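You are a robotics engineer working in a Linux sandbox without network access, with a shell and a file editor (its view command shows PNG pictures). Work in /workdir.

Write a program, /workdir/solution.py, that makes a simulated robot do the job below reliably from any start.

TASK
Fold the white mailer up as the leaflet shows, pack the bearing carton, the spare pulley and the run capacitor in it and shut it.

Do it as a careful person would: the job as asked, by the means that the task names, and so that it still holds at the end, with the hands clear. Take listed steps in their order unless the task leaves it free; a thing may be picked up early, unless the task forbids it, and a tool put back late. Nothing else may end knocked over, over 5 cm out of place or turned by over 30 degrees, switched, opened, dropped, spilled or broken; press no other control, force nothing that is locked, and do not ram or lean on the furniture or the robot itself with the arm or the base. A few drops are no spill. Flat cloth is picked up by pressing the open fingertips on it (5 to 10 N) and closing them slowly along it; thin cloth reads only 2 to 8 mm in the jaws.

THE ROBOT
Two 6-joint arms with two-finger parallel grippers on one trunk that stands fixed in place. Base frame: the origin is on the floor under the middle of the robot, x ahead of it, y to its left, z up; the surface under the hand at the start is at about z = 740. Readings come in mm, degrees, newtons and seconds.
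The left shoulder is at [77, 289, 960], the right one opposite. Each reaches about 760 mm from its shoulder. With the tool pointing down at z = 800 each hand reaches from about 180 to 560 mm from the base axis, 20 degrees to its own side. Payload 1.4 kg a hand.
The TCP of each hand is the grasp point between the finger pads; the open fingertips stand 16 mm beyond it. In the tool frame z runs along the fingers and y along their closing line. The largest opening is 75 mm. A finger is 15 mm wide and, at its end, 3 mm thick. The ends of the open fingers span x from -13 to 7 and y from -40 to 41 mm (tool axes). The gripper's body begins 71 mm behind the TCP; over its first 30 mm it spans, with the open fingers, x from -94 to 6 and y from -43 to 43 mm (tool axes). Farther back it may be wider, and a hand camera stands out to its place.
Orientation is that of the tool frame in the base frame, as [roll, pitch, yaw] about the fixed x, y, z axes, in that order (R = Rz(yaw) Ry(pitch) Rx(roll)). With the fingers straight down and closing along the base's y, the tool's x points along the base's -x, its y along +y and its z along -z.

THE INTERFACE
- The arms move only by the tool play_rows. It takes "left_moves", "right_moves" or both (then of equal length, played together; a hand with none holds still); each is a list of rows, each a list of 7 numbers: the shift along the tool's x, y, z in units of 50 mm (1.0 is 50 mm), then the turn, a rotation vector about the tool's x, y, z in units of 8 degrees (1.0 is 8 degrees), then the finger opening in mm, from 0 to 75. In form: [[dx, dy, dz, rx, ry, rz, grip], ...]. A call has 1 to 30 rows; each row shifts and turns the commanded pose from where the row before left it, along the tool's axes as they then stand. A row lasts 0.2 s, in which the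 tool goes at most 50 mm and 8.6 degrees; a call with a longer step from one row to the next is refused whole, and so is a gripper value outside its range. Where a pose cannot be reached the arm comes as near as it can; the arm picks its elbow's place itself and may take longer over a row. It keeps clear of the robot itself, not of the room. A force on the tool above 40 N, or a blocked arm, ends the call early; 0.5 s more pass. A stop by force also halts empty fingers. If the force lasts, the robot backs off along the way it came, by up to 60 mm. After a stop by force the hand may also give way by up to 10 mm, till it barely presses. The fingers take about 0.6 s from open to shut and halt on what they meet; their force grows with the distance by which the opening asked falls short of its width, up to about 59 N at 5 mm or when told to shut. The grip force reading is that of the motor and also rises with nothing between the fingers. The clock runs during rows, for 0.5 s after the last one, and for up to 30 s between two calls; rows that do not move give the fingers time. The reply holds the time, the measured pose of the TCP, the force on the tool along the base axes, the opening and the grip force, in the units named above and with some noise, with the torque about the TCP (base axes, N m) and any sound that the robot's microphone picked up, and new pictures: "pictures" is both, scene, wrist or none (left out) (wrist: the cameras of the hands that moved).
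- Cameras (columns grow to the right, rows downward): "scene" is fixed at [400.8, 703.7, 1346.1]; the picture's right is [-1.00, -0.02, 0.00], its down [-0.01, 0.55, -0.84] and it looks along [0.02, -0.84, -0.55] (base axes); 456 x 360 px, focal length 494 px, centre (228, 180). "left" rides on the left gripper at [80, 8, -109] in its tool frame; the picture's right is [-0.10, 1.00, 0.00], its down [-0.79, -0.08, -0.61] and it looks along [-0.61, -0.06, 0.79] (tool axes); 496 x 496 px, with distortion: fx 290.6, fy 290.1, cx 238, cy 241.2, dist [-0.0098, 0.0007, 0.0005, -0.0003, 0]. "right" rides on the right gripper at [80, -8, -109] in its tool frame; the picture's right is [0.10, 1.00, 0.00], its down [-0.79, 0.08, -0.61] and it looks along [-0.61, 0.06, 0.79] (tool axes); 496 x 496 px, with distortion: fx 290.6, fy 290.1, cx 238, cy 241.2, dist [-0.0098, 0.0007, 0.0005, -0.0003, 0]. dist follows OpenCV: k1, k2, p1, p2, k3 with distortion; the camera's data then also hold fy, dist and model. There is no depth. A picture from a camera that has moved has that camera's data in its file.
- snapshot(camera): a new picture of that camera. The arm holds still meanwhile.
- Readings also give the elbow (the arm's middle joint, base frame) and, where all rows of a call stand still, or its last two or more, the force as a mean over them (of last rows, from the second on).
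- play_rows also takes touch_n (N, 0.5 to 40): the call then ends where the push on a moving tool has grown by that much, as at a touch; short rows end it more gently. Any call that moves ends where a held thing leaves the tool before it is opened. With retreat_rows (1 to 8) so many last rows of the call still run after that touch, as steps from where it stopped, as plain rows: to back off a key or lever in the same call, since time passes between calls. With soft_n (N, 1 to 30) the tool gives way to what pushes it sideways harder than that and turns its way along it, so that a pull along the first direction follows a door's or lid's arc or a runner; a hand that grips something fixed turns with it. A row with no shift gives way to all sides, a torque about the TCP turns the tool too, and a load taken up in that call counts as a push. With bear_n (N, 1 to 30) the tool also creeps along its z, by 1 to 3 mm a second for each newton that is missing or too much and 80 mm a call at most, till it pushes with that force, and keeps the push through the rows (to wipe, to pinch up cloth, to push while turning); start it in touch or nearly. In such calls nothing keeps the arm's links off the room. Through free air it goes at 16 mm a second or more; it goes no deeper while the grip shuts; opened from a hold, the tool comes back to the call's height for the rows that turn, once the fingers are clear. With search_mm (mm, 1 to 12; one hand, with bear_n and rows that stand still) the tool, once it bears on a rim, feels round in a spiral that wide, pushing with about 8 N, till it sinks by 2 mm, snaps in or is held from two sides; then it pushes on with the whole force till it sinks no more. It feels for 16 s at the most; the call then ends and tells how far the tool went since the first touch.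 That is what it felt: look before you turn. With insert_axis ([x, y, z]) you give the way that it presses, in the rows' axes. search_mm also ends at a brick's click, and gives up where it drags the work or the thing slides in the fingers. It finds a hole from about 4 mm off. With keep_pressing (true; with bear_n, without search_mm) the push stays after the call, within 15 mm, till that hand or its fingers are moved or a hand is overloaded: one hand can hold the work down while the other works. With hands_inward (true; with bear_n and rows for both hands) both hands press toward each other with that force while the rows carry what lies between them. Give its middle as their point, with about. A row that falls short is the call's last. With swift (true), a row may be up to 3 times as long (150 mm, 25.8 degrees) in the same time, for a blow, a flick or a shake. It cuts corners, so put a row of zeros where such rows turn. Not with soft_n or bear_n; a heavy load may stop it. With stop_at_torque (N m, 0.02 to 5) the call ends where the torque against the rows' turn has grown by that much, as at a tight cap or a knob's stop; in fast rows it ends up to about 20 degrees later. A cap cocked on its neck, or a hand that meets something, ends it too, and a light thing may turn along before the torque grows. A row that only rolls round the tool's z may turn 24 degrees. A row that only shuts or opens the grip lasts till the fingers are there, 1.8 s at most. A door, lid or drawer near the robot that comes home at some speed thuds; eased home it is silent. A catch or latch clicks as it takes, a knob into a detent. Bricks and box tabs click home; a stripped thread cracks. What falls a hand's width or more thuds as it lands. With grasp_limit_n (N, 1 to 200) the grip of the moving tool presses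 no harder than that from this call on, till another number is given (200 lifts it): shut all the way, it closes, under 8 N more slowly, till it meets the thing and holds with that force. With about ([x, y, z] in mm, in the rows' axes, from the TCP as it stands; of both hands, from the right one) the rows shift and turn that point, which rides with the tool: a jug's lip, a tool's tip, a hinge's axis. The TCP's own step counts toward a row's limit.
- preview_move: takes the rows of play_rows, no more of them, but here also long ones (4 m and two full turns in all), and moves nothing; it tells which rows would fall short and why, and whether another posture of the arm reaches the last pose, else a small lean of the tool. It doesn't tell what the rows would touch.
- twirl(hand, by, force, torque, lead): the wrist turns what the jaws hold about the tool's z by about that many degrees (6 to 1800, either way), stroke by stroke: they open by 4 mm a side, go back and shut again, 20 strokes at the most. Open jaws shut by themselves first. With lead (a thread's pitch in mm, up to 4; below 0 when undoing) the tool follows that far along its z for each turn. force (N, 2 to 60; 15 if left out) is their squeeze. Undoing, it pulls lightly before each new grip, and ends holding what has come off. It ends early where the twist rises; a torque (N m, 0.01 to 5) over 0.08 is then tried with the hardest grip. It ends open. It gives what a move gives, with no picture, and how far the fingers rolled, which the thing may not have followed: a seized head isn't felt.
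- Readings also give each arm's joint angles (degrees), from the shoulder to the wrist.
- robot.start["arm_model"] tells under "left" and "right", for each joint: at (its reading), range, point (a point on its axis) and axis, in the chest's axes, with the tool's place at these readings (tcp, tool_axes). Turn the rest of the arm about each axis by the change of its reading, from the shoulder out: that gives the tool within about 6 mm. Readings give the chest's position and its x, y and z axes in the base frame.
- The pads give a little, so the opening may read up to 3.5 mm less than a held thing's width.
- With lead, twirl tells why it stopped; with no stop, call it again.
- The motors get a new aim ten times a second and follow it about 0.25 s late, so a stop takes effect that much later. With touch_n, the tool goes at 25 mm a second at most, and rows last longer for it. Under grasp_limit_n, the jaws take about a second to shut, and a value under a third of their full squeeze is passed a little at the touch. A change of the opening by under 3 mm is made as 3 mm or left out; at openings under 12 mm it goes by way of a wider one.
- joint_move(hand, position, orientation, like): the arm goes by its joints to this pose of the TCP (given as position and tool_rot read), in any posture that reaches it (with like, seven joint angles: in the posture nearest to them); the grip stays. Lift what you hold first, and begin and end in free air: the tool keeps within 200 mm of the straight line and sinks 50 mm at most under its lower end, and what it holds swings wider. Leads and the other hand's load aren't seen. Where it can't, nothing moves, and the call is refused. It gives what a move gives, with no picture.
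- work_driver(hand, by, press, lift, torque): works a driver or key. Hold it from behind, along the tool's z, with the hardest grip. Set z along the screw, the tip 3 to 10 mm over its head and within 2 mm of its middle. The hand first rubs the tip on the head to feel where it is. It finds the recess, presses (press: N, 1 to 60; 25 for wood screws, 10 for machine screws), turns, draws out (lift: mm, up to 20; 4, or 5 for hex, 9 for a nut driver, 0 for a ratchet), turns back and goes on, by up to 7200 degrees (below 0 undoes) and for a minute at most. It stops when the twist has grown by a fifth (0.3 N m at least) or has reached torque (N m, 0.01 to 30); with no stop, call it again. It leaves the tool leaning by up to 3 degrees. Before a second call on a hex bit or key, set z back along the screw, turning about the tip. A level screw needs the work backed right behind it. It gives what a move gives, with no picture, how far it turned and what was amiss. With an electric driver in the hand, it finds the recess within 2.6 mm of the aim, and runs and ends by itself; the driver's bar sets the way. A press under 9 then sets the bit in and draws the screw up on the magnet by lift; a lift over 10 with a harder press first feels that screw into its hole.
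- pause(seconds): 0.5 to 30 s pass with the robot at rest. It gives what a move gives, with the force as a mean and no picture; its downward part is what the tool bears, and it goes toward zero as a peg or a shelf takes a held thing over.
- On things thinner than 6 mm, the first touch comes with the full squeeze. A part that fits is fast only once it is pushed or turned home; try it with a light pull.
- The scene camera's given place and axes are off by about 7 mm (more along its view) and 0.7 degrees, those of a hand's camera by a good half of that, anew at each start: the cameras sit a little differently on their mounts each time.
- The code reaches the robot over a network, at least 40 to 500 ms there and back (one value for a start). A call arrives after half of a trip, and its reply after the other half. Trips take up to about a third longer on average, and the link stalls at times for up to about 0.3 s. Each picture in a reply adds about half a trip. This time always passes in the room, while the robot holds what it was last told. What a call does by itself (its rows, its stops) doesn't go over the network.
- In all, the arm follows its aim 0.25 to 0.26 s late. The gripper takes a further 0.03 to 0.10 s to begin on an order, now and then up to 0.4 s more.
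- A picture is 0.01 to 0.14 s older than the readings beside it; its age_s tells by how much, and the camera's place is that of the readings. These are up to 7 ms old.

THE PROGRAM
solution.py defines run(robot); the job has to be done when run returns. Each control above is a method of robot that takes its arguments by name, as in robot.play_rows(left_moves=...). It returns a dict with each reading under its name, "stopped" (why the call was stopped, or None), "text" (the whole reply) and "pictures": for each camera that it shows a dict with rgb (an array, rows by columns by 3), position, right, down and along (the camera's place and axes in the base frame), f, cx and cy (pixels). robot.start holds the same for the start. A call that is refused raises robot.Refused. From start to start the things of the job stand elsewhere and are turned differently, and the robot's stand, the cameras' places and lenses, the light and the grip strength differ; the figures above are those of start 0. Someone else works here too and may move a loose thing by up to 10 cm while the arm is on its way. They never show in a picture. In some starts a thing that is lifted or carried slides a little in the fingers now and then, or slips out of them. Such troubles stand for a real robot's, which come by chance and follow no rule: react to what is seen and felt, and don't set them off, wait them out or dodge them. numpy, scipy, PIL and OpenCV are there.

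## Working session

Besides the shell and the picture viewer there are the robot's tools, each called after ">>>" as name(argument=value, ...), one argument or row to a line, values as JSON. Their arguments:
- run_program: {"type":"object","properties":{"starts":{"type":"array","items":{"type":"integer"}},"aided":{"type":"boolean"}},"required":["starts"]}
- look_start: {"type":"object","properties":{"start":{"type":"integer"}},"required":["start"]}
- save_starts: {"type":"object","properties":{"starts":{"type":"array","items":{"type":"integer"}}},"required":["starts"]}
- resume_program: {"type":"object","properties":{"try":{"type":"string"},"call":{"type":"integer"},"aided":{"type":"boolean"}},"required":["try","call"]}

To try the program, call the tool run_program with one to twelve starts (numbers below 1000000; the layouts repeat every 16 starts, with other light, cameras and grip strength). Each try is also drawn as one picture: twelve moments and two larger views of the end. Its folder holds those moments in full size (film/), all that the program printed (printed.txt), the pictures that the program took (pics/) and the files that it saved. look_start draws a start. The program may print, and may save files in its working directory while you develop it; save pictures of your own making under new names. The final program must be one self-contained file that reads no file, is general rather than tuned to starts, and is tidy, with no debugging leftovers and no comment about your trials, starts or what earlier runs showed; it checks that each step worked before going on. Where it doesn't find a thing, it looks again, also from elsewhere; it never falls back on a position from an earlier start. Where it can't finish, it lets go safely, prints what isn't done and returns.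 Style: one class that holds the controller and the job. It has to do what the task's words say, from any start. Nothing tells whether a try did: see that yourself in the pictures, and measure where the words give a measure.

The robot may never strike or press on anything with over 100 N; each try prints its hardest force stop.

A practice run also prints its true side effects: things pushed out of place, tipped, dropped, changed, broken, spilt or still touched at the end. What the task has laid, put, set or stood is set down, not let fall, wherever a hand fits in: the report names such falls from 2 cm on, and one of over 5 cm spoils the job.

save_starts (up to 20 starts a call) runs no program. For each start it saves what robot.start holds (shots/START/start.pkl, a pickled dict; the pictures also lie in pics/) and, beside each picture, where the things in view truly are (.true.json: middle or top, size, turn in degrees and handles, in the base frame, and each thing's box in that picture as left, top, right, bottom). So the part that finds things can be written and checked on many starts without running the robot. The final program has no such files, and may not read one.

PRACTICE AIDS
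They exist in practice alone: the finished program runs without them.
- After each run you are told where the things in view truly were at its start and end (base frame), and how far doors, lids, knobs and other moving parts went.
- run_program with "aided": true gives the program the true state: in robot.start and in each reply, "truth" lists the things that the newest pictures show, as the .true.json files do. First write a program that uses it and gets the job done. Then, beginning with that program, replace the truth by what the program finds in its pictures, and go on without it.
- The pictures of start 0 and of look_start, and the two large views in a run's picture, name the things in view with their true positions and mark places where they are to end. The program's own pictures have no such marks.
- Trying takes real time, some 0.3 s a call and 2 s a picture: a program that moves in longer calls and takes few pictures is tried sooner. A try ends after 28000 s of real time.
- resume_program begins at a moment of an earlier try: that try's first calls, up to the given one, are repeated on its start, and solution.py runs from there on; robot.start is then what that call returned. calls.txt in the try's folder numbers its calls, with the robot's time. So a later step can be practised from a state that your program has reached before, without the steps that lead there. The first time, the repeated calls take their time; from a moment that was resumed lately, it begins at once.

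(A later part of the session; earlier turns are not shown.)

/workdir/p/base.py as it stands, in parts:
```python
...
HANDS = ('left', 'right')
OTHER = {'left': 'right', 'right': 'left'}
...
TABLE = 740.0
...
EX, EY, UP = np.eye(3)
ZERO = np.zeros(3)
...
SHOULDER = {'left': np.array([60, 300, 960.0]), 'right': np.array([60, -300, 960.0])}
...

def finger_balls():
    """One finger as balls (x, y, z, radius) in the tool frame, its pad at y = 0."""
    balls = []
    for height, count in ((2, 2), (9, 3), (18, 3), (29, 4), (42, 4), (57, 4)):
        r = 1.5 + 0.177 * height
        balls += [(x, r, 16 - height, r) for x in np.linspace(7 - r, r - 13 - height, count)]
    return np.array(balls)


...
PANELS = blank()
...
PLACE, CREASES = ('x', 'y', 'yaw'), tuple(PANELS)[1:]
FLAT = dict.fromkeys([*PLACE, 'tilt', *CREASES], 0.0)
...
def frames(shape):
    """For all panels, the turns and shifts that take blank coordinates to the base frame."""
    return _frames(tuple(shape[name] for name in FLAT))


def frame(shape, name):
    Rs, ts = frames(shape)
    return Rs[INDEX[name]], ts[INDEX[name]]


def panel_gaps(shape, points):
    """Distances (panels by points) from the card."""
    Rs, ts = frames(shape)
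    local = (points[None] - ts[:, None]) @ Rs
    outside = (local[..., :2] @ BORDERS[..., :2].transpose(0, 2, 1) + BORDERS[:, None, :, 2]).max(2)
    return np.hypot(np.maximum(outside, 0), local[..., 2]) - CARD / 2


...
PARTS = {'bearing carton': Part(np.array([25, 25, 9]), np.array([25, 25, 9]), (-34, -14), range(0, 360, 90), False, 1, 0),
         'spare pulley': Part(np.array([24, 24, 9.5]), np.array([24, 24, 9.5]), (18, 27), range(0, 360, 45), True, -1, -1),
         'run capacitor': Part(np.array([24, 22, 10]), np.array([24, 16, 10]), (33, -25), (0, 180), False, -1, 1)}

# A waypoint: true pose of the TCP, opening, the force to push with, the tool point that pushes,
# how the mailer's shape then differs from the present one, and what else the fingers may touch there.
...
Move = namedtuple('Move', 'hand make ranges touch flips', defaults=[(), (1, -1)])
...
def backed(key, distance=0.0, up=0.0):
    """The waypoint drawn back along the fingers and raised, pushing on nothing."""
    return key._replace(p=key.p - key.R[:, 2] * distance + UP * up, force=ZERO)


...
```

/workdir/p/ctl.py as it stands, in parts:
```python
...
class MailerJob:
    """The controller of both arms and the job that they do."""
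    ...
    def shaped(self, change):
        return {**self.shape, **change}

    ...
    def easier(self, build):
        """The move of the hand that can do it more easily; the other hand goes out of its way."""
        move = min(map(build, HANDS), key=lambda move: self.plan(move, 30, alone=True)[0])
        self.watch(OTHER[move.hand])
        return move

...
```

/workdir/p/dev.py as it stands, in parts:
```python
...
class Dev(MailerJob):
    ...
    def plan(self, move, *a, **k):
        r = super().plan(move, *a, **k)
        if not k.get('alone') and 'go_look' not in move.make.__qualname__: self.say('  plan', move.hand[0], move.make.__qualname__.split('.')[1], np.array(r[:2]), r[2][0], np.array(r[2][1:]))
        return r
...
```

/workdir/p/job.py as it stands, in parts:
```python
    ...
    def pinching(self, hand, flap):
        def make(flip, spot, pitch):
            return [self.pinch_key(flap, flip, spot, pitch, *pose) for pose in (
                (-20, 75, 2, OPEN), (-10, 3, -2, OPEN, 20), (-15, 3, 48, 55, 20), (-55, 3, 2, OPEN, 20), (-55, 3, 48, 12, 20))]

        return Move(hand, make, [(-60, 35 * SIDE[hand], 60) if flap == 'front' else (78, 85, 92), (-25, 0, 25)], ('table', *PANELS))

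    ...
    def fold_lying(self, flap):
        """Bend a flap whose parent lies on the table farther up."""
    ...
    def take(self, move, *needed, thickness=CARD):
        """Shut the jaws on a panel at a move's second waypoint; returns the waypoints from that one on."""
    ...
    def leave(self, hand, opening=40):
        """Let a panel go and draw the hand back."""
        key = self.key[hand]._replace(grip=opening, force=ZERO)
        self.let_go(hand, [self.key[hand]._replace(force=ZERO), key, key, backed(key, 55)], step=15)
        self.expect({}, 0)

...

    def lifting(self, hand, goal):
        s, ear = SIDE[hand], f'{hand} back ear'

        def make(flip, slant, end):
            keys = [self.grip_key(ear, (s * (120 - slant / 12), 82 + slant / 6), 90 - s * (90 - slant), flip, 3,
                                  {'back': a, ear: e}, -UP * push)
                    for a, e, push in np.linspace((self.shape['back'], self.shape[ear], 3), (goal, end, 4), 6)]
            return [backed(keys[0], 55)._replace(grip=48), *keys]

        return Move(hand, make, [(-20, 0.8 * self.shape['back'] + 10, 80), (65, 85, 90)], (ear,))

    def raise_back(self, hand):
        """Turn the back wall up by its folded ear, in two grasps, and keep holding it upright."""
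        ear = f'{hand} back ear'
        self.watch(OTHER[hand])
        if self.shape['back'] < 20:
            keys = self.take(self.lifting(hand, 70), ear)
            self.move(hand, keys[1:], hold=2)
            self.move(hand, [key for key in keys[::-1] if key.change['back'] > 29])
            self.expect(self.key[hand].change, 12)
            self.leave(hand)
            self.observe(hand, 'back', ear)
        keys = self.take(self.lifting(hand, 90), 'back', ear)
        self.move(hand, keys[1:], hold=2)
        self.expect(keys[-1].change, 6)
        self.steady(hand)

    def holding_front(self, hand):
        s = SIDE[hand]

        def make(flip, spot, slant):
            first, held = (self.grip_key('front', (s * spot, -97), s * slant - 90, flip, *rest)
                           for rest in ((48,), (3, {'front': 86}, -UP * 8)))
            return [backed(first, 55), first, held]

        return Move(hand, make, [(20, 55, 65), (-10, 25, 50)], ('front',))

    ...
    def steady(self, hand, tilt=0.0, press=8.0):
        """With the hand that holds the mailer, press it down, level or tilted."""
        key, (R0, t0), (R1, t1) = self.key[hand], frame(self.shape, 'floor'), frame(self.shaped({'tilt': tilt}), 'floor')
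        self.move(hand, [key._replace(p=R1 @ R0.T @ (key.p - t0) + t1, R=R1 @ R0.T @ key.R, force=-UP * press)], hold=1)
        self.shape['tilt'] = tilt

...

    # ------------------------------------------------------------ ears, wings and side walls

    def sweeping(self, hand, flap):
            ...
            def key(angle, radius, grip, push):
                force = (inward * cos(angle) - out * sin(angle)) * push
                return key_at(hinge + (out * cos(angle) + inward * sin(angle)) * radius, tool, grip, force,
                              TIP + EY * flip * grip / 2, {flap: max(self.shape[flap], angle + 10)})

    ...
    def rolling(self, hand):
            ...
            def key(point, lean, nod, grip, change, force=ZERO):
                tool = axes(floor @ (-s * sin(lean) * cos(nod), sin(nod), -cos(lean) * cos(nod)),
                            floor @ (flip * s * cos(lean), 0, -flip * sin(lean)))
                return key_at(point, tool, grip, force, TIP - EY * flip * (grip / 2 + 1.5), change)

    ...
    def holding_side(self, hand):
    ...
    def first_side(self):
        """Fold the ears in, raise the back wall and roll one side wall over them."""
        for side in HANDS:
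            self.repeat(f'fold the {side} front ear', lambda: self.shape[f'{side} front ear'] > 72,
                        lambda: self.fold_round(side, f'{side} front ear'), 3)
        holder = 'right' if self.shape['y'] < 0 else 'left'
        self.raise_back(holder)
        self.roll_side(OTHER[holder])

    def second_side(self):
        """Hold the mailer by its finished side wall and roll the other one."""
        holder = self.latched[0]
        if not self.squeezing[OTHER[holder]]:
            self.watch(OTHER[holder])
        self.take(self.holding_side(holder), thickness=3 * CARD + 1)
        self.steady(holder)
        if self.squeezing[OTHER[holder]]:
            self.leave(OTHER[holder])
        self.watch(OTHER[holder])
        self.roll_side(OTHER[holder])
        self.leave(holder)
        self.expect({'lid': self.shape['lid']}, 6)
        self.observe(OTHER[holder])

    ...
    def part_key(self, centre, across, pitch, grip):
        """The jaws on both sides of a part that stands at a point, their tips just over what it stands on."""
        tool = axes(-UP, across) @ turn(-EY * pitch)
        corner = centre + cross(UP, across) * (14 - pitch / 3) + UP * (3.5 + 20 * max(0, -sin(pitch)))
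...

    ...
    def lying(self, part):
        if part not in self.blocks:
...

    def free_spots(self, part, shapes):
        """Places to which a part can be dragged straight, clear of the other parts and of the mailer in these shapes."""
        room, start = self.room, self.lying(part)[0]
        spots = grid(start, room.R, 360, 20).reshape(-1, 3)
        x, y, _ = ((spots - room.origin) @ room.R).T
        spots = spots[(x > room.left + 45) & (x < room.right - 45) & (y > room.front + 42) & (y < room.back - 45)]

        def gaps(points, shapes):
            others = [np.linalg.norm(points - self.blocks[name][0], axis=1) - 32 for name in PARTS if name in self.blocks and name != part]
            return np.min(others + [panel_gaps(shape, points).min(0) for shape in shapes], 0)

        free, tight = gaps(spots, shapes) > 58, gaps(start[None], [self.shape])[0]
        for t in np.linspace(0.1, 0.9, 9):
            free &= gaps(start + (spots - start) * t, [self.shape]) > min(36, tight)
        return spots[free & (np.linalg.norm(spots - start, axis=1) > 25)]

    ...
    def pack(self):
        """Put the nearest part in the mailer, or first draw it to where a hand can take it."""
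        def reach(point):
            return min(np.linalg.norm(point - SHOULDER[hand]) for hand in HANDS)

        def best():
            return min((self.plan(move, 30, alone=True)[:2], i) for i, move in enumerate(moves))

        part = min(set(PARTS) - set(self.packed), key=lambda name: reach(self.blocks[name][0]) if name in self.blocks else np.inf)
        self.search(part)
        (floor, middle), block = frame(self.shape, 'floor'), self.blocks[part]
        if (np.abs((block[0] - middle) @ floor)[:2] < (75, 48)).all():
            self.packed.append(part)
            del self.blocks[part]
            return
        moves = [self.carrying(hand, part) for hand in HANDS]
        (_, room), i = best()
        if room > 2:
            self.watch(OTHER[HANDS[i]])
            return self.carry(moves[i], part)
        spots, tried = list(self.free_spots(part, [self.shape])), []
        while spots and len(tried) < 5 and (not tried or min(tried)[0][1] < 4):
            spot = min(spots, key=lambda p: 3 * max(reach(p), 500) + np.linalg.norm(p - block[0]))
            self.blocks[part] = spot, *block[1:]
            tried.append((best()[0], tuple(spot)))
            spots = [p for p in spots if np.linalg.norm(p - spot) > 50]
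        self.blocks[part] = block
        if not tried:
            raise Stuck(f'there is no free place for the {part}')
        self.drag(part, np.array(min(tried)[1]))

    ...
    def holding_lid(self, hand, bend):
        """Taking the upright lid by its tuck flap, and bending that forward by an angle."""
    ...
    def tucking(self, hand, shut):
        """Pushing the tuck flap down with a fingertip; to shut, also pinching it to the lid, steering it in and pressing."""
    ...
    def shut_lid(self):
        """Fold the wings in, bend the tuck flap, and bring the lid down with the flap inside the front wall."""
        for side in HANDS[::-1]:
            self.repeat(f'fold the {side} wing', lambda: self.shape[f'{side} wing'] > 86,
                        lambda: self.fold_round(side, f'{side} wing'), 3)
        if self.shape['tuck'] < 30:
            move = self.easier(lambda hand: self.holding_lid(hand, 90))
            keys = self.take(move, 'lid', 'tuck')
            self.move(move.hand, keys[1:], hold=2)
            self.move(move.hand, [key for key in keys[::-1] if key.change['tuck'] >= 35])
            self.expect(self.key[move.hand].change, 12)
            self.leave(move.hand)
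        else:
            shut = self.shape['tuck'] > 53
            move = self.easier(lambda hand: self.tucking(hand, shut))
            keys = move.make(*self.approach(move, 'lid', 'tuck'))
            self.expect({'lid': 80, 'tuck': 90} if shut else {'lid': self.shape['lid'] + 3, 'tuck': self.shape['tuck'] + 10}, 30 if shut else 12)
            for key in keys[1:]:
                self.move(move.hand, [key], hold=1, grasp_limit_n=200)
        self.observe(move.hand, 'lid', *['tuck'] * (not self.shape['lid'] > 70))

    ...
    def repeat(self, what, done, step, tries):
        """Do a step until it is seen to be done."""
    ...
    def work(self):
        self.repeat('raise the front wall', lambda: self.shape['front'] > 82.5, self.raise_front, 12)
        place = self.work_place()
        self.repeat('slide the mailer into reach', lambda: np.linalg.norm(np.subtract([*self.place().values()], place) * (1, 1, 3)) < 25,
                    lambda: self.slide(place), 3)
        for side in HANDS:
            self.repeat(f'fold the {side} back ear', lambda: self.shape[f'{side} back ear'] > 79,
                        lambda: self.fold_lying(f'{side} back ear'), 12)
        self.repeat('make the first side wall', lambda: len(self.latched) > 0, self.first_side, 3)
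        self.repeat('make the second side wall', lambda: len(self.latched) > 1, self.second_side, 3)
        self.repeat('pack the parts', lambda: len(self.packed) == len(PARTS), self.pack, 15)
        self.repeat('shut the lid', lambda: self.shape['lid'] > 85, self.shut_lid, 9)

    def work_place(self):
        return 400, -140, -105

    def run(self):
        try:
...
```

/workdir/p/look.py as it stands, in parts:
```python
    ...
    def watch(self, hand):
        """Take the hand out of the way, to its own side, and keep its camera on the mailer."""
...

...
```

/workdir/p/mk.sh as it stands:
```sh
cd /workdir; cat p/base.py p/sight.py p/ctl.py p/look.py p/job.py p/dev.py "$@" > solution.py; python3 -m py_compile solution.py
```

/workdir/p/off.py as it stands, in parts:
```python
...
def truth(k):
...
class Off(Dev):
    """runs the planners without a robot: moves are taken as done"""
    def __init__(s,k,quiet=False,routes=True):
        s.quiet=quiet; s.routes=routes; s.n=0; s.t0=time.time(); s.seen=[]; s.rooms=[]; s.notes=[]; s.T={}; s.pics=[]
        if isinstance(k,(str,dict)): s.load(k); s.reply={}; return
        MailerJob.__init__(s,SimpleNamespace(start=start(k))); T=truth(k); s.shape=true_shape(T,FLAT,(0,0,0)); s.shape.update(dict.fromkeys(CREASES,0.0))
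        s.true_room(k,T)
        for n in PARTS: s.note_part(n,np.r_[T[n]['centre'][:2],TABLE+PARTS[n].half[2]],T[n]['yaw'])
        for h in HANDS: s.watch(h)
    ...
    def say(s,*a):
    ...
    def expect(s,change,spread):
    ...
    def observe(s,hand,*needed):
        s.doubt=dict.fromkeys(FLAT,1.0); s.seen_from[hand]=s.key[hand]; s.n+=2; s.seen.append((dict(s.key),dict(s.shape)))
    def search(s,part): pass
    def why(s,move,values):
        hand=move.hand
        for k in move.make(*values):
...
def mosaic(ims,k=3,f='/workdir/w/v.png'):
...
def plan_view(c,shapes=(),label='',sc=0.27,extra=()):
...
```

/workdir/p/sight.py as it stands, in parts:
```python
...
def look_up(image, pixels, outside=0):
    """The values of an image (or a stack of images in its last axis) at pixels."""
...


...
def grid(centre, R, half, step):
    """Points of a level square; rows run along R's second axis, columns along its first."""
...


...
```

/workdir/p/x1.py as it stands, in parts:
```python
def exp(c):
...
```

View /workdir/w/v.png

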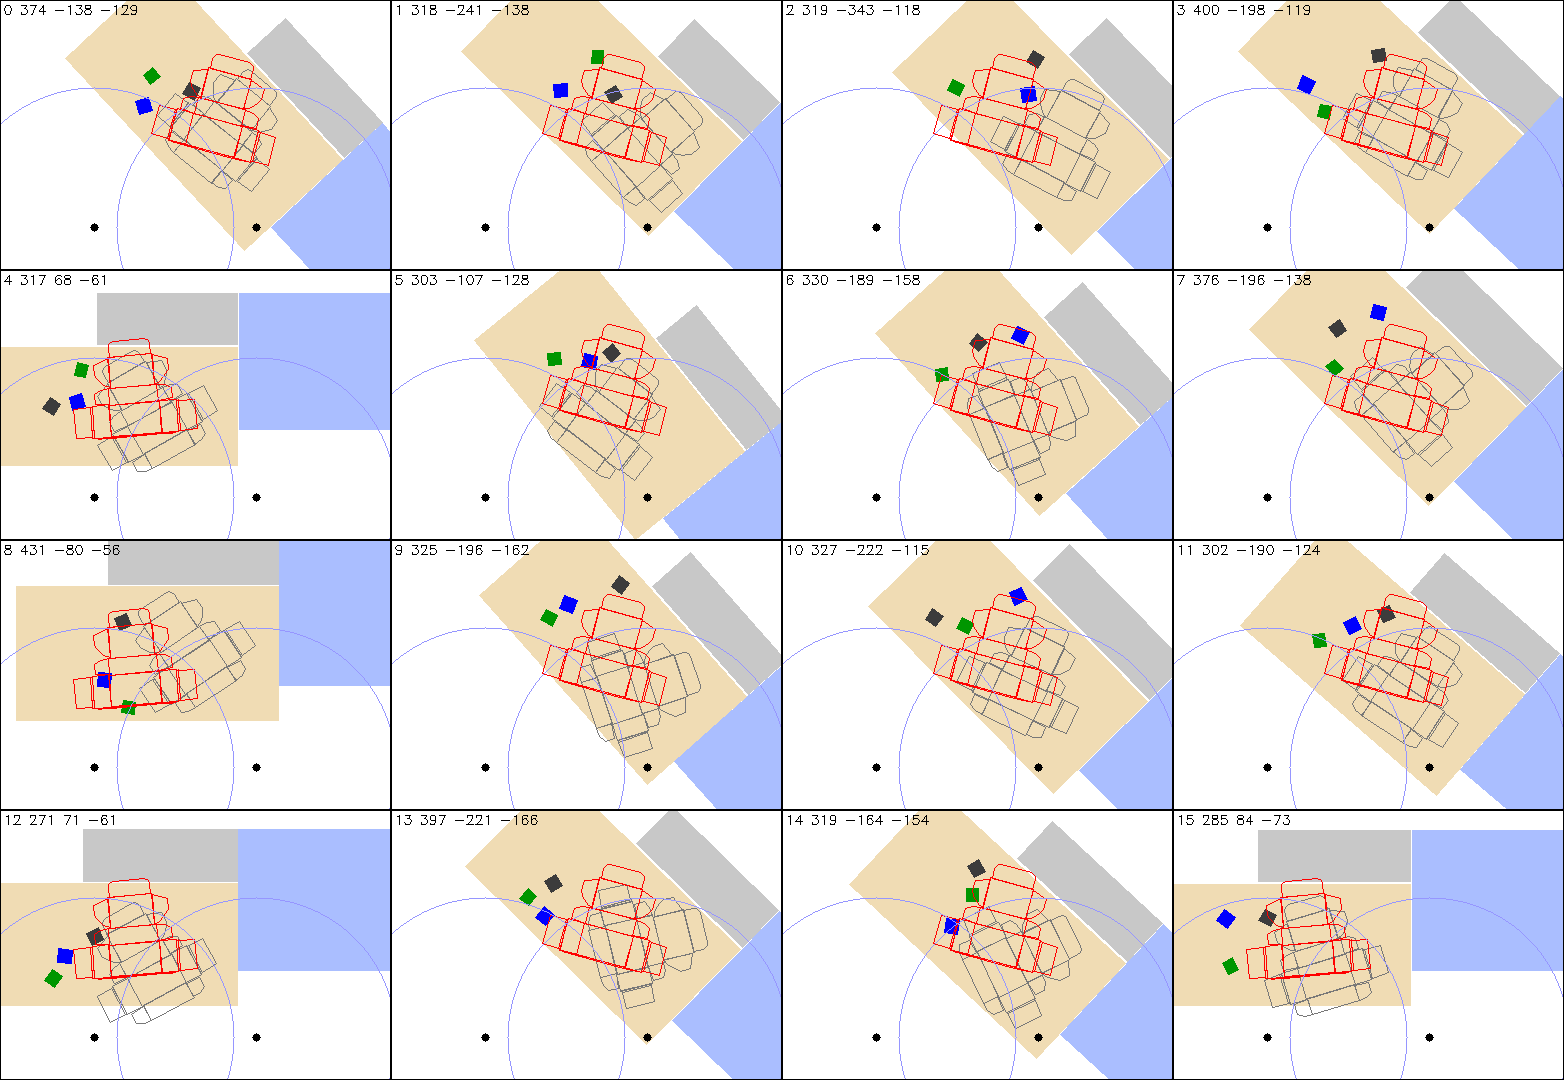

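```bash
cd /workdir; cat > w/dry.py <<'EOF'
exec(open('/workdir/p/off.py').read())
k=int(sys.argv[1]); c=Off(k)
try: c.work()
except Stuck as e: print('STUCK',e)
print(c.notes,c.n,time.time()-c.t0)
EOF
python3 w/dry.py 0 2>&1 | sed 's/  */ /g' | cut -c1-170 | tail -90
```

```text
== 2 raise the front wall (0s)
 plan r pinching [ 0. 24.] 1 [35. 0.]
== 12 raise the front wall (0s)
 plan r overbending [87.5 7.2] -1 [-60. 25.7 21. 41.5]
== 24 slide the mailer into reach (2s)
 plan r sliding [ 0. 27.9] -1 [0. 0.]
== 32 fold the left back ear (2s)
 plan r pinching [11.9 12.4] 1 [ 79.5 -18.5]
== 42 fold the left back ear (3s)
 plan r pinching [11.8 12.4] 1 [ 79.6 -18.5]
== 50 fold the left back ear (3s)
 plan r pinching [11.8 12.3] 1 [ 79.8 -18.7]
== 56 fold the right back ear (4s)
 plan r pinching [4.9 7. ] -1 [ 85.1 -20.1]
== 66 fold the right back ear (5s)
 plan r pinching [4.9 7. ] -1 [ 85. -20.2]
== 74 fold the right back ear (5s)
 plan r pinching [4.8 6.9] -1 [ 84.6 -20. ]
== 80 make the first side wall (6s)
== 80 fold the left front ear (6s)
 plan r holding_front [ 0.2 15.8] -1 [51.9 24.7]
 plan l sweeping [1.6 6.7] -1 [-92.2 27.5 -5.9]
== 97 fold the right front ear (7s)
 plan l holding_front [ 0. 15.9] 1 [53.5 23.8]
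 plan r sweeping [ 6.8 13.8] -1 [-91.4 29.4 -18.5]
 plan r lifting [13.4 9.2] 1 [10.9 87. ]
 plan r lifting [ 6. 11.1] 1 [45.5 85.2]
 plan l rolling [ 5.5 14.5] 1 [-8.4 48.1 38.5 27.4]
== 153 make the second side wall (11s)
 plan l holding_side [ 0. 27.6] -1 [-5. 25.]
 plan r rolling [ 1.7 16. ] -1 [ 5.7 47.5 21.8 30.9]
== 185 pack the parts (13s)
 plan l carrying [75.1 3.8] (0, -1) [17.9 0.4]
== 198 pack the parts (15s)
 plan r carrying [133.8 3.5] (180, -1) [26. 12.]
== 212 pack the parts (17s)
 plan l dragging [0.1 8.2] 1 [ 0.9 28.5 25. ]
== 222 pack the parts (18s)
 plan l carrying [27.5 5.8] (180, -1) [23.4 3.4]
== 232 shut the lid (19s)
== 232 fold the right wing (19s)
 plan l holding_lid [14.7 5.3] 1 [50. 58.1 3. ]
 plan r sweeping [72. 5.1] -1 [205. 20. -3.4]
== 249 fold the left wing (20s)
 plan r holding_lid [0. 8.6] -1 [25. 20. 3.]
 plan l sweeping [22.5 6.3] -1 [192.1 90. -9.4]
 plan l holding_lid [8.1 7. ] -1 [ 5.7 68.5 3.4]
== 279 shut the lid (22s)
 plan r tucking [1.1 7. ] -1 [ -0. -16.9]
== 294 shut the lid (23s)
 plan r tucking [5.5 6.8] -1 [ 1.5 -10.6]
['plough spare pulley'] 310 25.001622200012207
```

```bash
cd /workdir; cat > w/mapL.py <<'EOF'
exec(open('/workdir/p/off.py').read())
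c=Off(0,True,False); c.blocks={}; home=dict(c.key)
B={**FLAT,'front':88,'back':89}
for s in HANDS: B.update({f'{s} outer':90,f'{s} top':90,f'{s} inner':90,f'{s} front ear':90,f'{s} back ear':90})
def pl(m,alone=False):
    r=MailerJob.plan(c,m,70,alone); return r
def put(hand):
    def make(flip,pitch):
        floor,middle=frame(c.shape,'floor'); out=[]
        for p in PARTS.values():
            k=c.part_key(floor@(*p.slot,1.5)+middle,flip*floor[:,0],pitch,56)._replace(touch=('floor',),force=-UP*2); out+=[backed(k,0,85),k]
        return out
    return Move(hand,make,[(-10,15,45)])
for yaw in eval(sys.argv[1]):
  print('yaw',yaw,' (put l, put r, hold l, sweep r, hold r, sweep l, bend, shut)')
  for x in (320,360,400,440):
    row=[]
    for y in (0,-70,-140,-210):
        c.shape={**B,'x':x,'y':y,'yaw':yaw}; R=[pl(put(h),True)[1] for h in HANDS]
        for h in ('right','left'):
            m=c.holding_lid(OTHER[h],0); r=pl(m,True); c.key[OTHER[h]]=m.make(*r[2])[-1]; R+=[r[1],pl(c.sweeping(h,h+' wing'))[1]]; c.shape[h+' wing']=94
        R.append(max(pl(c.holding_lid(h,90),True)[1] for h in HANDS)); c.shape['tuck']=56; R.append(max(pl(c.tucking(h,True),True)[1] for h in HANDS))
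        row.append(''.join('-' if r<0 else str(min(9,int(r))) for r in R))
    print(' x',x,' '.join(row),flush=True)
EOF
(python3 w/mapL.py "(-90,-110)" > w/m1.txt &  python3 w/mapL.py "(-100,-120)" > w/m2.txt; wait); cat w/m1.txt w/m2.txt
```

```text
yaw -90  (put l, put r, hold l, sweep r, hold r, sweep l, bend, shut)
 x 320 --7777-2 --8986-4 --778625 --765685
 x 360 118787-6 107986-7 01666666 -1775696
 x 400 22777706 22787636 02766966 -2681976
 x 440 22766756 22677665 -2775966 -276-951
yaw -110  (put l, put r, hold l, sweep r, hold r, sweep l, bend, shut)
 x 320 --679819 --769909 --699655 --899567
 x 360 0-6697-6 --669856 --699667 --778666
 x 400 22-76726 22168517 22297677 -2878666
 x 440 22-67666 22-698-6 02-866-7 -2-67806
yaw -100  (put l, put r, hold l, sweep r, hold r, sweep l, bend, shut)
 x 320 --8799-7 --6797-7 --899657 --867986
 x 360 --7778-7 --778626 --697656 --676966
 x 400 22668717 22776657 12887557 -2776976
 x 440 22566546 22676276 -2666666 -2765626
yaw -120  (put l, put r, hold l, sweep r, hold r, sweep l, bend, shut)
 x 320 --1696-9 --469445 --279865 --598696
 x 360 22-696-7 22-793-8 22-794-6 -2-99637
 x 400 22-79617 22-79526 22-99--7 -2-993-7
 x 440 22-88-76 22-67357 12-67-17 -2-97--7
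```

```bash
cd /workdir; cat > w/t1.py <<'EOF'
src=open('/workdir/w/mapL.py').read().split('for yaw in')[0]; exec(src)
def put(hand,p):
    def make(flip,pitch):
        floor,middle=frame(c.shape,'floor')
        k=c.part_key(floor@(*p.slot,1.5)+middle,flip*floor[:,0],pitch,2*p.half[0]+6)._replace(touch=('floor',),force=-UP*2); return [backed(k,0,85),k]
    return Move(hand,make,[(-22,15,57)])
for x,y,yaw in ((320,-70,-90),(360,-70,-90),(400,-70,-90)):
  c.shape={**B,'x':x,'y':y,'yaw':yaw}
  for n,p in PARTS.items():
    for h in HANDS:
        m=put(h,p); r=pl(m,True); print(x,n,h,np.array(r[:2]),np.array(r[2]))
        if r[1]<2: c.why(m,r[2])
for x,y,yaw in ((320,0,-90),(360,0,-90),(400,0,-90)):
  c.shape={**B,'x':x,'y':y,'yaw':yaw,'left wing':94,'right wing':94}
  for h in HANDS: m=c.holding_lid(h,90); r=MailerJob.plan(c,m,300,True); print(x,h,np.array(r[:2]),np.array(r[2])); c.why(m,r[2])
EOF
python3 w/t1.py | sed 's/  */ /g'| cut -c1-150
```

```text
320 bearing carton left [493.9 -1.1] [-1. 9.9]
 [-53. 36. -3. 52. 8. -52.] room 32 {'tuck/b1': 3}
 [-53. 45. 4. 36. 8. -52.] room 36 {'tuck/b15': -4, 'plank': -5}
320 bearing carton right [704.5 -2.7] [-1. 10.9]
 [46. 35. 22. 26. -8. 46.] room 45 {'tuck/b15': -7, 'plank': -7}
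320 spare pulley left [27.6 7.2] [-1. 39.7]
320 spare pulley right [27.7 7.4] [-1. 39.3]
320 run capacitor left [741.5 -2.9] [ 1. -16.1]
 [-69. 50. 1. 35. 14. 112.] room 6 {'front/b-2': -7, 'plank': -6}
320 run capacitor right [1329.9 -2.9] [-1. 23.5]
 [ 44. 6. 40. 27. -16. 42.] room 45 {'plank': -7}
 [ 44. 21. 48. 5. -16. 42.] room 37 {'ri/b-4': 2, 'plank': -6}
360 bearing carton left [75. 3.8] [-1. 15.1]
360 bearing carton right [75. 3.8] [-1. 15.4]
360 spare pulley left [ 8.9 11.4] [-1. 42.]
360 spare pulley right [ 8.9 11.4] [-1. 42.1]
360 run capacitor left [26.2 5.8] [-1. 14.8]
360 run capacitor right [26.2 5.8] [-1. 14.9]
400 bearing carton left [75. 3.8] [-1. 15.3]
400 bearing carton right [75. 3.8] [-1. 15.7]
400 spare pulley left [ 8.9 11.4] [-1. 42.1]
400 spare pulley right [ 8.9 11.4] [-1. 42.1]
400 run capacitor left [26.2 5.8] [-1. 14.6]
400 run capacitor right [26.2 5.8] [-1. 14.7]
320 left [2219.7 -11.1] [-1. -1.4 89.7 0. ]
 [-25. 30. 61. -92. -64. 71.] room -4 {'tuck/b7': 4}
 [-26. 37. 62. -99. -64. 89.] room -11 {'lw/b6': 2}
320 right [2218. -11.3] [ 1. -1.3 89.2 0. ]
 [ 25. 29. 62. -91. 64. -72.] room -3 {'tuck/b7': 4}
 [ 26. 37. 62. -99. 63. -89.] room -11 {'rw/b8': 2}
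360 left [646.1 -3.6] [ 1. 50. 69.1 0. ]
 [ -10. 26. 24. 15. -68. -117.] room 1 {'lid/b-9': 6}
 [-12. 30. 53. -71. -58. -97.] room 17 {'lw/b-29': 1}
 [-12. 38. 53. -92. -57. -90.] room -4 {'lw/b-30': -1}
360 right [646.4 -3.7] [-1. 50. 68.9 0. ]
 [ 10. 26. 24. 15. 68. 117.] room 1 {'lid/b-9': 6}
 [ 12. 30. 53. -71. 58. 97.] room 17 {'rw/b-9': 1}
 [ 12. 38. 53. -92. 57. 90.] room -4 {'rw/b-10': -1}
400 left [55.6 2.2] [-1. 5.3 90. 0. ]
 [-19. 41. 44. -86. -71. 89.] room 2 {'lw/b-4': 5}
400 right [166.8 0.7] [-1. 50. 64. 0.]
 [ 12. 40. 47. -87. 52. 90.] room 1 {'rw/b-10': 0}
```

```bash
cd /workdir; cat > w/mapF.py <<'EOF'
exec(open('/workdir/p/off.py').read())
def pl(c,m,alone=False,n=70):
    r=MailerJob.plan(c,m,n,alone)
    if r[1]<2: r=min(r,MailerJob.plan(c,m,2*n,alone))
    if VERB and r[1]<2: print(m.hand,m.make.__qualname__.split('.')[1],np.array(r[2][1:])); c.why(m,r[2])
    return r
VERB=False
def stageF(c,place,holder):
    c.shape={**FLAT,**dict(zip(PLACE,place)),'front':86}; R=[]
    for s in HANDS: R.append(max(pl(c,c.pinching(h,s+' back ear'),True,30)[1] for h in HANDS)); c.shape[s+' back ear']=81
    for s in HANDS:
        m=c.holding_front(OTHER[s]); r=pl(c,m,True); c.key[OTHER[s]]=m.make(*r[2])[-1]; R+=[min(r[1],pl(c,c.sweeping(s,s+' front ear'))[1])]; c.shape[s+' front ear']=85
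    R.append(pl(c,c.lifting(holder,70),True)[1]); c.shape['back']=33
    m=c.lifting(holder,90); r=pl(c,m,True); R.append(r[1]); c.key[holder]=k=m.make(*r[2])[-1]; c.shape.update(k.change)
    o=OTHER[holder]; m=c.rolling(o); r=pl(c,m); R.append(r[1]); c.shape.update(m.make(*r[2])[-1].change)
    m=c.holding_side(o); r=pl(c,m); R.append(r[1]); c.key[o]=m.make(*r[2])[-1]; R.append(pl(c,c.rolling(holder))[1])
    return ''.join('-' if r<0 else str(min(9,int(r))) for r in R)
if __name__=='__main__' and len(sys.argv)>2:
  k=int(sys.argv[1]); c=Off(k,True,False); r=c.room
  for n in PARTS: del c.blocks[n]
  print(k,'back x',(r.origin+r.R@(0,r.back,0))[0].round(),'right y',(r.origin+r.R@(r.right,0,0))[1].round(),'ears ll rr, front l r, lift 70 90, roll1, hold, roll2')
  for yaw in eval(sys.argv[2]):
    for x in eval(sys.argv[3]): print(yaw,x,*[stageF(c,(x,y,yaw),sys.argv[5]) for y in eval(sys.argv[4])],flush=True)
EOF
(python3 w/mapF.py 4 "(-95,-85,-75)" "(315,335,360)" "(120,180,240)" left > w/m1.txt &  python3 w/mapF.py 4 "(-95,-85,-75)" "(315,335,360)" "(120,180,240)" right > w/m2.txt; wait); paste w/m1.txt w/m2.txt; python3 - <<'EOF'
exec(open('/workdir/p/off.py').read())
for k in (4,8,12,15):
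    c=Off(k,True,False); r=c.room; print(k,(r.origin+r.R@(r.right,r.back,0)).round(),(r.origin+r.R@(r.board,r.front,0)).round(),[(n,v['centre']) for n,v in truth(k).items() if 'leaf' in n])
EOF
```

```text
4 back x 614.0 right y -230.0 ears ll rr, front l r, lift 70 90, roll1, hold, roll2	4 back x 614.0 right y -230.0 ears ll rr, front l r, lift 70 90, roll1, hold, roll2
-95 315 996-69-13 995-79-25 997-69-25	-95 315 996-376-- 996--55-- 997---52-
-95 335 799-89-59 999-59359 999-69359	-95 335 799-5692- 998--6944 999---972
-95 360 679538-99 999528999 999466827	-95 360 8954-599- 9994-3999 9995--798
-85 315 99--79-1- 994-4652- 999-3653-	-85 315 99---6--- 992--0--6 997-----5
-85 335 992789-63 992559993 999559987	-85 335 6938-44-- 9935-03-9 9995--6-9
-85 360 769699-99 899968999 999969999	-85 360 8649-496- 8999--969 9999--989
-75 315 89--61-5- 99--3265- 99--3-97-	-75 315 89---4--- 99------5 99------9
-75 335 79-689-9- 99-64869- 99396699-	-75 335 69-6-3--- 99-9----5 9929----9
-75 360 770999-9- 79196959- 996969996	-75 360 6709---5- 8919---04 9959--639
4 [ 614. -230.  740.] [180. 280. 740.] []
8 [ 728. -378.  740.] [233. 242. 740.] []
12 [ 628. -228.  740.] [178. 332. 740.] []
15 [ 628. -228.  740.] [178. 326. 740.] []
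```

```bash
cd /workdir; cat > w/mapE.py <<'EOF'
exec(open('/workdir/w/mapF.py').read().split('if __name__')[0])
def stageE(c,place):
    c.shape={**FLAT,**dict(zip(PLACE,place)),'front':86}; R=[]
    for s in HANDS: R+=[max(pl(c,c.pinching(h,s+' back ear'),True,30)[1] for h in HANDS)]; c.shape[s+' back ear']=81
    R+=[pl(c,c.lifting(h,70),True,40)[1] for h in HANDS]
    return ''.join('-' if r<0 else str(min(9,int(r))) for r in R)
c=Off(0,True,False); c.blocks={}
for yaw in eval(sys.argv[1]):
    for x in (300,340,380,420): print(yaw,x,*[stageE(c,(x,y,yaw)) for y in (-60,-120,-180,-240,-300,-350)],flush=True)
EOF
(python3 w/mapE.py "(-105,-120,-135)" > w/m1.txt &  python3 w/mapE.py "(-90,-150,-165)" > w/m2.txt; wait); paste w/m1.txt w/m2.txt
```

```text
-105 300 86-1 99-- 99-- 99-- 99-6 99-6	-90 300 6768 9906 99-5 99-7 99-4 99-8
-105 340 66-9 96-9 99-5 99-5 99-4 99-6	-90 340 7759 98-8 99-6 99-8 99-7 99-5
-105 380 6--9 67-9 68-9 97-8 99-4 99-3	-90 380 65-6 97-5 97-5 99-5 99-3 99--
-105 420 ---9 81-6 99-5 66-3 76-0 66--	-90 420 2--- 77-- 79-0 77-- 99-- 89--
-120 300 96-- 99-- 99-- 99-- 99-- 99-7	-150 300 99-- 99-- 99-- 99-- 99-- 99--
-120 340 62-9 96-9 99-7 99-3 99-4 99-4	-150 340 97-6 98-9 99-9 99-9 99-9 99-9
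-120 380 6--9 66-9 77-9 97-6 98-6 99-5	-150 380 3--7 96-7 96-9 96-9 97-7 96-7
-120 420 1--9 2--9 66-9 66-9 88-7 67-5	-150 420 ---7 2--9 96-9 65-9 66-9 76-9
-135 300 95-- 99-- 99-- 99-- 99-- 99--	-165 300 8--- 9--- 9--- 9--- 9--- 99--
-135 340 96-9 96-9 99-9 99-8 99-6 99-5	-165 340 99-6 99-5 99-9 99-7 99-9 99-9
-135 380 62-9 96-9 86-9 99-7 96-6 97-7	-165 380 94-6 94-7 97-7 98-8 96-9 97-9
-135 420 ---9 61-9 60-9 66-9 77-9 66-9	-165 420 ---7 4--6 71-8 76-9 96-9 65-9
```

```bash
cd /workdir; cat > w/mapS.py <<'EOF'
exec(open('/workdir/w/mapF.py').read().split('if __name__')[0])
def stageS(c,place,holder='right'):
    c.shape={**FLAT,**dict(zip(PLACE,place)),'front':86,'back':33,'left back ear':81,'right back ear':81}; R=[]
    for s in HANDS:
        m=c.holding_front(OTHER[s]); r=pl(c,m,True); c.key[OTHER[s]]=m.make(*r[2])[-1]; R+=[min(r[1],pl(c,c.sweeping(s,s+' front ear'))[1])]; c.shape[s+' front ear']=85
    m=c.lifting(holder,90); r=pl(c,m,True); R.append(r[1]); c.key[holder]=k=m.make(*r[2])[-1]; c.shape.update(k.change)
    o=OTHER[holder]; m=c.rolling(o); r=pl(c,m); R.append(r[1]); c.shape.update(m.make(*r[2])[-1].change)
    m=c.holding_side(o); r=pl(c,m); R.append(r[1]); c.key[o]=m.make(*r[2])[-1]; R.append(pl(c,c.rolling(holder))[1])
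    return ''.join('-' if r<0 else str(min(9,int(r))) for r in R)
c=Off(0,True,False); c.blocks={}
for yaw in eval(sys.argv[1]):
    for x in (355,380,405,430): print(yaw,x,*[stageS(c,(x,y,yaw)) for y in (-110,-160,-210,-260)],flush=True)
EOF
(python3 w/mapS.py "(-95,-102)" > w/m1.txt &  python3 w/mapS.py "(-109,-116)" > w/m2.txt; wait); paste w/m1.txt w/m2.txt
```

```text
-95 355 999999 999999 999999 799759	-109 355 9-999- 7-999- 92999- 959760
-95 380 997999 976999 998999 996779	-109 380 9-9992 9-9991 9-9995 959769
-95 405 997999 997999 996999 976669	-109 405 999999 999999 999999 976669
-95 430 996999 996999 995689 976778	-109 430 996999 998999 797889 877779
-102 355 909990 9-9990 949993 999779	-116 355 9-999- 9-999- 7-999- 80897-
-102 380 999999 999999 999999 997979	-116 380 9-999- 9-999- 8-999- 929673
-102 405 997999 996999 996999 976669	-116 405 969991 999995 999993 779576
-102 430 987999 996999 996679 875769	-116 430 999999 999799 998679 868679
```

```bash
cd /workdir; cp -r p p_v3; python3 - <<'EOF'
import re
def sub(f,a,b,cnt=1):
    s=open(f).read(); assert s.count(a)>=1,(f,a); open(f,'w').write(s.replace(a,b,cnt))
sub('p/base.py','''# A waypoint: true pose''','''# A stage of the work: the mailer's place that suits the arms best (its mirror image is as good), by how much
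# that may be missed, the spot beside it that the fingers need, and how far to its right an arm reaches out.
Stage = namedtuple('Stage', 'place slack spot elbow')
EARS = Stage((368, -210, -112), (22, 70, 40), (170, 85), 240)
WALLS = Stage((392, -155, -97), (25, 50, 8), (255, 0), 385)
LID = Stage((398, -130, -97), (25, 35, 9), (90, 0), 330)

# A waypoint: true pose''')
s=open('p/job.py').read()
a=s.index('    def raise_back(self, hand):'); b=s.index('    def holding_front')
s=s[:a]+'''    def tilt_back(self):
        """Turn the back wall up by one of its folded ears; it springs back part of the way."""
        self.settle(EARS)
        move = self.easier(lambda hand: self.lifting(hand, 70))
        hand, keys = move.hand, self.take(move, *move.touch)
        self.move(hand, keys[1:], hold=2)
        self.move(hand, [key for key in keys[::-1] if key.change['back'] > 29])
        self.expect(self.key[hand].change, 12)
        self.leave(hand)
        self.observe(hand, 'back', *move.touch)

    def raise_back(self, hand):
        """Turn the tilted back wall upright by its ear, and keep holding it."""
        self.watch(OTHER[hand])
        keys = self.take(self.lifting(hand, 90), 'back', f'{hand} back ear')
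        self.move(hand, keys[1:], hold=2)
        self.expect(keys[-1].change, 6)
        self.steady(hand)

'''+s[b:]
a=s.index('    # ------------------------------------------------------------ ears, wings')
s=s[:a]+'''    def way_gaps(self, stage, places, points):
        """Gaps (places by points) that the mailer leaves on its way to each place, and there the fingers beside it."""
        cells = grid(UP * (TABLE + 8), np.eye(3), 400, 5)
        card = panel_gaps(self.shaped(dict.fromkeys(PLACE, 0.0)), cells.reshape(-1, 3)).min(0).reshape(cells.shape[:2])
        busy = np.minimum(card, np.hypot(np.abs(cells[..., 0]) - stage.spot[0], cells[..., 1] - stage.spot[1]) - 25)
        gaps = []
        for t in np.linspace(1, 0.2, 5):
            x, y, yaw = (t * places + (1 - t) * np.array([*self.place().values()])).T[..., None]
            local = (points @ (1, 1j, 0) - x - 1j * y) * np.exp(-1j * np.radians(yaw))
            gaps.append(look_up(card if t < 1 else busy, np.stack([local.real, local.imag], -1) / 5 + 80, 999) + 8 * (t < 1))
        return np.min(gaps, 0)

    def work_place(self, stage):
        """The best place for a stage of the work, which may be the present one, and the parts that are in the way."""
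        room, here = self.room, np.array([*self.place().values()])
        places = np.vstack([here, np.mgrid[300:450:8, -330:300:15, -168:-40:4].reshape(3, -1).T])
        mirrored = places * (1, -1, -1) - (0, 0, 180)
        cost = np.min([np.sum(((p - stage.place) / stage.slack) ** 2, 1) for p in (places, mirrored)], 0)
        cost += np.minimum(np.linalg.norm((places - here) * (1, 1, 3), axis=1), 25) / 12 + np.linalg.norm(places - here, axis=1) / 200

        def in_room(points):
            spots = places[:, :2] @ (1, 1j) + np.exp(1j * np.radians(places[:, 2])) * (np.array(points) @ (1, 1j))[:, None]
            spots = (spots - room.origin @ (1, 1j, 0)) / (room.R[:, 0] @ (1, 1j, 0))
            return spots.real, spots.imag

        Rs, ts = frames(self.shaped(dict.fromkeys(PLACE, 0.0)))
        corners = np.vstack([panel.outline @ R[:2, :2].T + t[:2] for R, t, panel in zip(Rs, ts, PANELS.values())])
        x, y = in_room(cv2.convexHull(corners.astype('f4'))[:, 0])
        beyond = [x - room.right, np.minimum(y - room.back - 2, np.maximum(x - room.board + 20, y - room.back - 150)),
                  room.front - in_room(PANELS['floor'].outline)[1], (in_room([(stage.elbow, 0)])[0] - room.right) / 4]
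        cost += sum(np.maximum(distance.max(0) / 4, 0) ** 2 for distance in beyond)
        parts = [part for part in PARTS if part in self.blocks]
        hit = self.way_gaps(stage, places, np.reshape([self.blocks[part][0] for part in parts], (-1, 3))) < 40
        best = (cost + 3 * hit.sum(1)).argmin()
        return places[best] if best else here, [part for part, in_way in zip(parts, hit[best]) if in_way]

    def settle(self, stage):
        """See to it that the mailer lies where the hands can do a stage of the work, with no part in their way."""
        for _ in range(7):
            place, parts = self.work_place(stage)
            spots = {part: self.free_spots(part, stage, place) for part in parts}
            movable = [part for part in parts if len(spots[part])]
            if movable:
                part = min(movable, key=lambda part: reach(self.blocks[part][0]))
                self.drag(part, spots[part][0])
            elif np.allclose(place, [*self.place().values()]):
                return
            else:
                self.slide(place)

'''+s[a:]
a=s.index('    def free_spots'); b=s.index('    def search(')
s=s[:a]+'''    def free_spots(self, part, stage, place):
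        """Spots to which a part can be dragged straight, out of the mailer's way to a place; the handiest first."""
        room, start = self.room, self.lying(part)[0]
        spots = grid(start, room.R, 360, 15).reshape(-1, 3)
        x, y, _ = ((spots - room.origin) @ room.R).T
        spots = spots[(x > room.left + 45) & (x < room.right - 45) & (y > room.front + 42) & (y < room.back - 45)]
        others = np.array([self.blocks[name][0] for name in PARTS if name in self.blocks and name != part] + [ZERO])

        def gaps(points):
            return np.minimum(cdist(points, others).min(1) - 32, panel_gaps(self.shape, points).min(0))

        free = (gaps(spots) > 55) & (self.way_gaps(stage, place[None], spots)[0] > 58) & (np.linalg.norm(spots - start, axis=1) > 25)
        for t in np.linspace(0.1, 0.9, 9):
            free &= gaps(start + (spots - start) * t) > min(36, gaps(start[None])[0])
        return sorted(spots[free], key=lambda spot: 3 * max(reach(spot), 500) + np.linalg.norm(spot - start))

'''+s[b:]
s=s.replace('''        def reach(point):
            return min(np.linalg.norm(point - SHOULDER[hand]) for hand in HANDS)

''','')
s=s.replace('''        spots, tried = list(self.free_spots(part, [self.shape])), []''','''        spots, tried = self.free_spots(part, LID, np.array([*self.place().values()])), []''')
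s=s.replace('''            spot = min(spots, key=lambda p: 3 * max(reach(p), 500) + np.linalg.norm(p - block[0]))
''','''            spot = spots[0]
''')
s=s.replace('''        """Fold the ears in, raise the back wall and roll one side wall over them."""
''','''        """Fold the front ears in, raise the back wall and roll one side wall over the ears."""
        self.settle(WALLS)
''')
s=s.replace('''        if not self.squeezing[OTHER[holder]]:
            self.watch(OTHER[holder])
''','''        if not self.squeezing[OTHER[holder]]:
            self.settle(WALLS)
            self.watch(OTHER[holder])
''')
s=s.replace('''        part = min(set(PARTS) - set(self.packed),''','''        self.settle(LID)
        part = min(sorted(set(PARTS) - set(self.packed)),''')
s=s.replace('''with the flap inside the front wall."""
''','''with the flap inside the front wall."""
        self.settle(LID)
''')
a=s.index('        place = self.work_place()'); b=s.index("        self.repeat('make the first side wall'")
s=s[:a]+'''        for side in HANDS:
            self.repeat(f'fold the {side} back ear', lambda: self.shape[f'{side} back ear'] > 79, lambda: self.fold_back_ear(side), 12)
        self.repeat('tilt the back wall up', lambda: self.shape['back'] > 20, self.tilt_back, 4)
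'''+s[b:]
s=s.replace('''    def work_place(self):
        return 400, -140, -105

''','')
s=s.replace('''    def lifting(self, hand, goal):''','''    def fold_back_ear(self, side):
        self.settle(EARS)
        self.fold_lying(f'{side} back ear')

    def lifting(self, hand, goal):''')
open('p/job.py','w').write(s)
sub('p/base.py','''def finger_balls():''','''def reach(point):
    """The distance from the nearer shoulder."""
    return min(np.linalg.norm(point - shoulder) for shoulder in SHOULDER.values())


def finger_balls():''')
sub('p/off.py','''    def search(s,part): pass''','''    def search(s,part): pass
    def slide(s,place): s.say('  SLIDE',place); s.notes.append('slide'+str(np.round(place).astype(int).tolist()).replace(' ','')); s.plans.append(s.shaped(dict(zip(PLACE,place)))); super().slide(place)
    def drag(s,part,goal): a=s.blocks[part][0]; s.say('  DRAG',part,a,goal); s.notes.append(f'drag {part[0]} {reach(a):.0f}>{reach(goal):.0f}'); s.arrows.append((a,goal)); super().drag(part,goal)''')
sub('p/off.py','s.notes=[];','s.notes=[]; s.plans=[]; s.arrows=[];')
EOF
cat > w/dryall.py <<'EOF'
exec(open('/workdir/p/off.py').read())
from multiprocessing import Pool
def one(k):
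    c=Off(k,True,'r' in sys.argv[2:]); c0=Off(k,True,False); end='ok'
    try: c.work()
    except Stuck as e: end='STUCK '+str(e)
    print(k,end,c.n,' '.join(c.notes),'|',' '.join(f'{n}{r}' for n,r in c.rooms if r<3),flush=True)
    return plan_view(c0,c.plans[:2],str(k),extra=c.arrows)
with Pool(2) as p: mosaic(p.map(one,eval(sys.argv[1]),1),4)
EOF
time python3 w/dryall.py "range(16)"
```

```text
0 ok 322 slide[364,-180,-108] slide[388,-165,-96] drag r 634>497 | r:carrying-56
1 ok 321 slide[332,-255,-120] slide[388,-165,-96] drag r 691>499 | r:overbending-7 r:lifting0 r:dragging1
2 ok 339 drag b 537>547 slide[364,-225,-124] slide[388,-210,-92] slide[404,-135,-96] drag b 547>569 | r:overbending-26 r:dragging-32
3 ok 328 slide[388,-195,-120] slide[388,-165,-96] drag r 521>500 drag s 696>501 | r:overbending-6 r:dragging2
4 ok 307 slide[348,75,-52] slide[372,135,-76] | l:overbending-19 l:sweeping2 r:rolling-21
5 ok 329 drag s 589>653 slide[348,-195,-112] slide[388,-165,-96] drag s 653>502 | r:overbending-18 r:lifting1 r:carrying-5 r:sweeping1
6 ok 324 slide[364,-210,-120] slide[388,-165,-96] drag r 555>504 drag s 651>505 | r:overbending-6
7 ok 331 slide[388,-165,-96] drag r 578>490 drag s 707>504 drag b 740>500 | r:carrying-2 r:dragging-12 r:carrying2
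8 ok 328 slide[372,-150,-112] drag b 387>478 slide[388,150,-84] drag r 330>395 | l:carrying-1
9 ok 343 slide[364,-210,-116] slide[388,-165,-96] drag r 637>518 drag r 518>511 drag b 703>521 drag s 714>500 | r:overbending-3 r:carrying-14
10 ok 329 slide[364,-210,-112] slide[388,-165,-96] drag r 627>502 drag s 629>515 | r:overbending-26 r:carrying0
11 ok 322 slide[356,-165,-132] slide[388,-150,-96] drag r 548>454 | r:overbending-19 r:carrying-4
12 ok 332 drag s 428>489 slide[364,180,-48] slide[380,135,-72] slide[388,135,-76] | r:pinching-3 l:overbending-29 l:sweeping-1 r:rolling-21 l:rolling2 r:sweeping2
13 ok 319 slide[372,-210,-116] slide[388,-165,-96] drag r 581>522 | r:carrying-2
15 ok 323 drag s 490>443 slide[356,180,-52] slide[388,150,-88] | r:pinching-6 l:overbending-38 r:rolling2
14 ok 346 slide[348,-165,-152] drag b 538>498 slide[372,-210,-100] slide[396,-135,-96] drag r 618>499 drag s 698>498 | r:overbending-20 r:rolling-29
real	3m49.017s
user	7m24.111s
sys	0m6.528s
```

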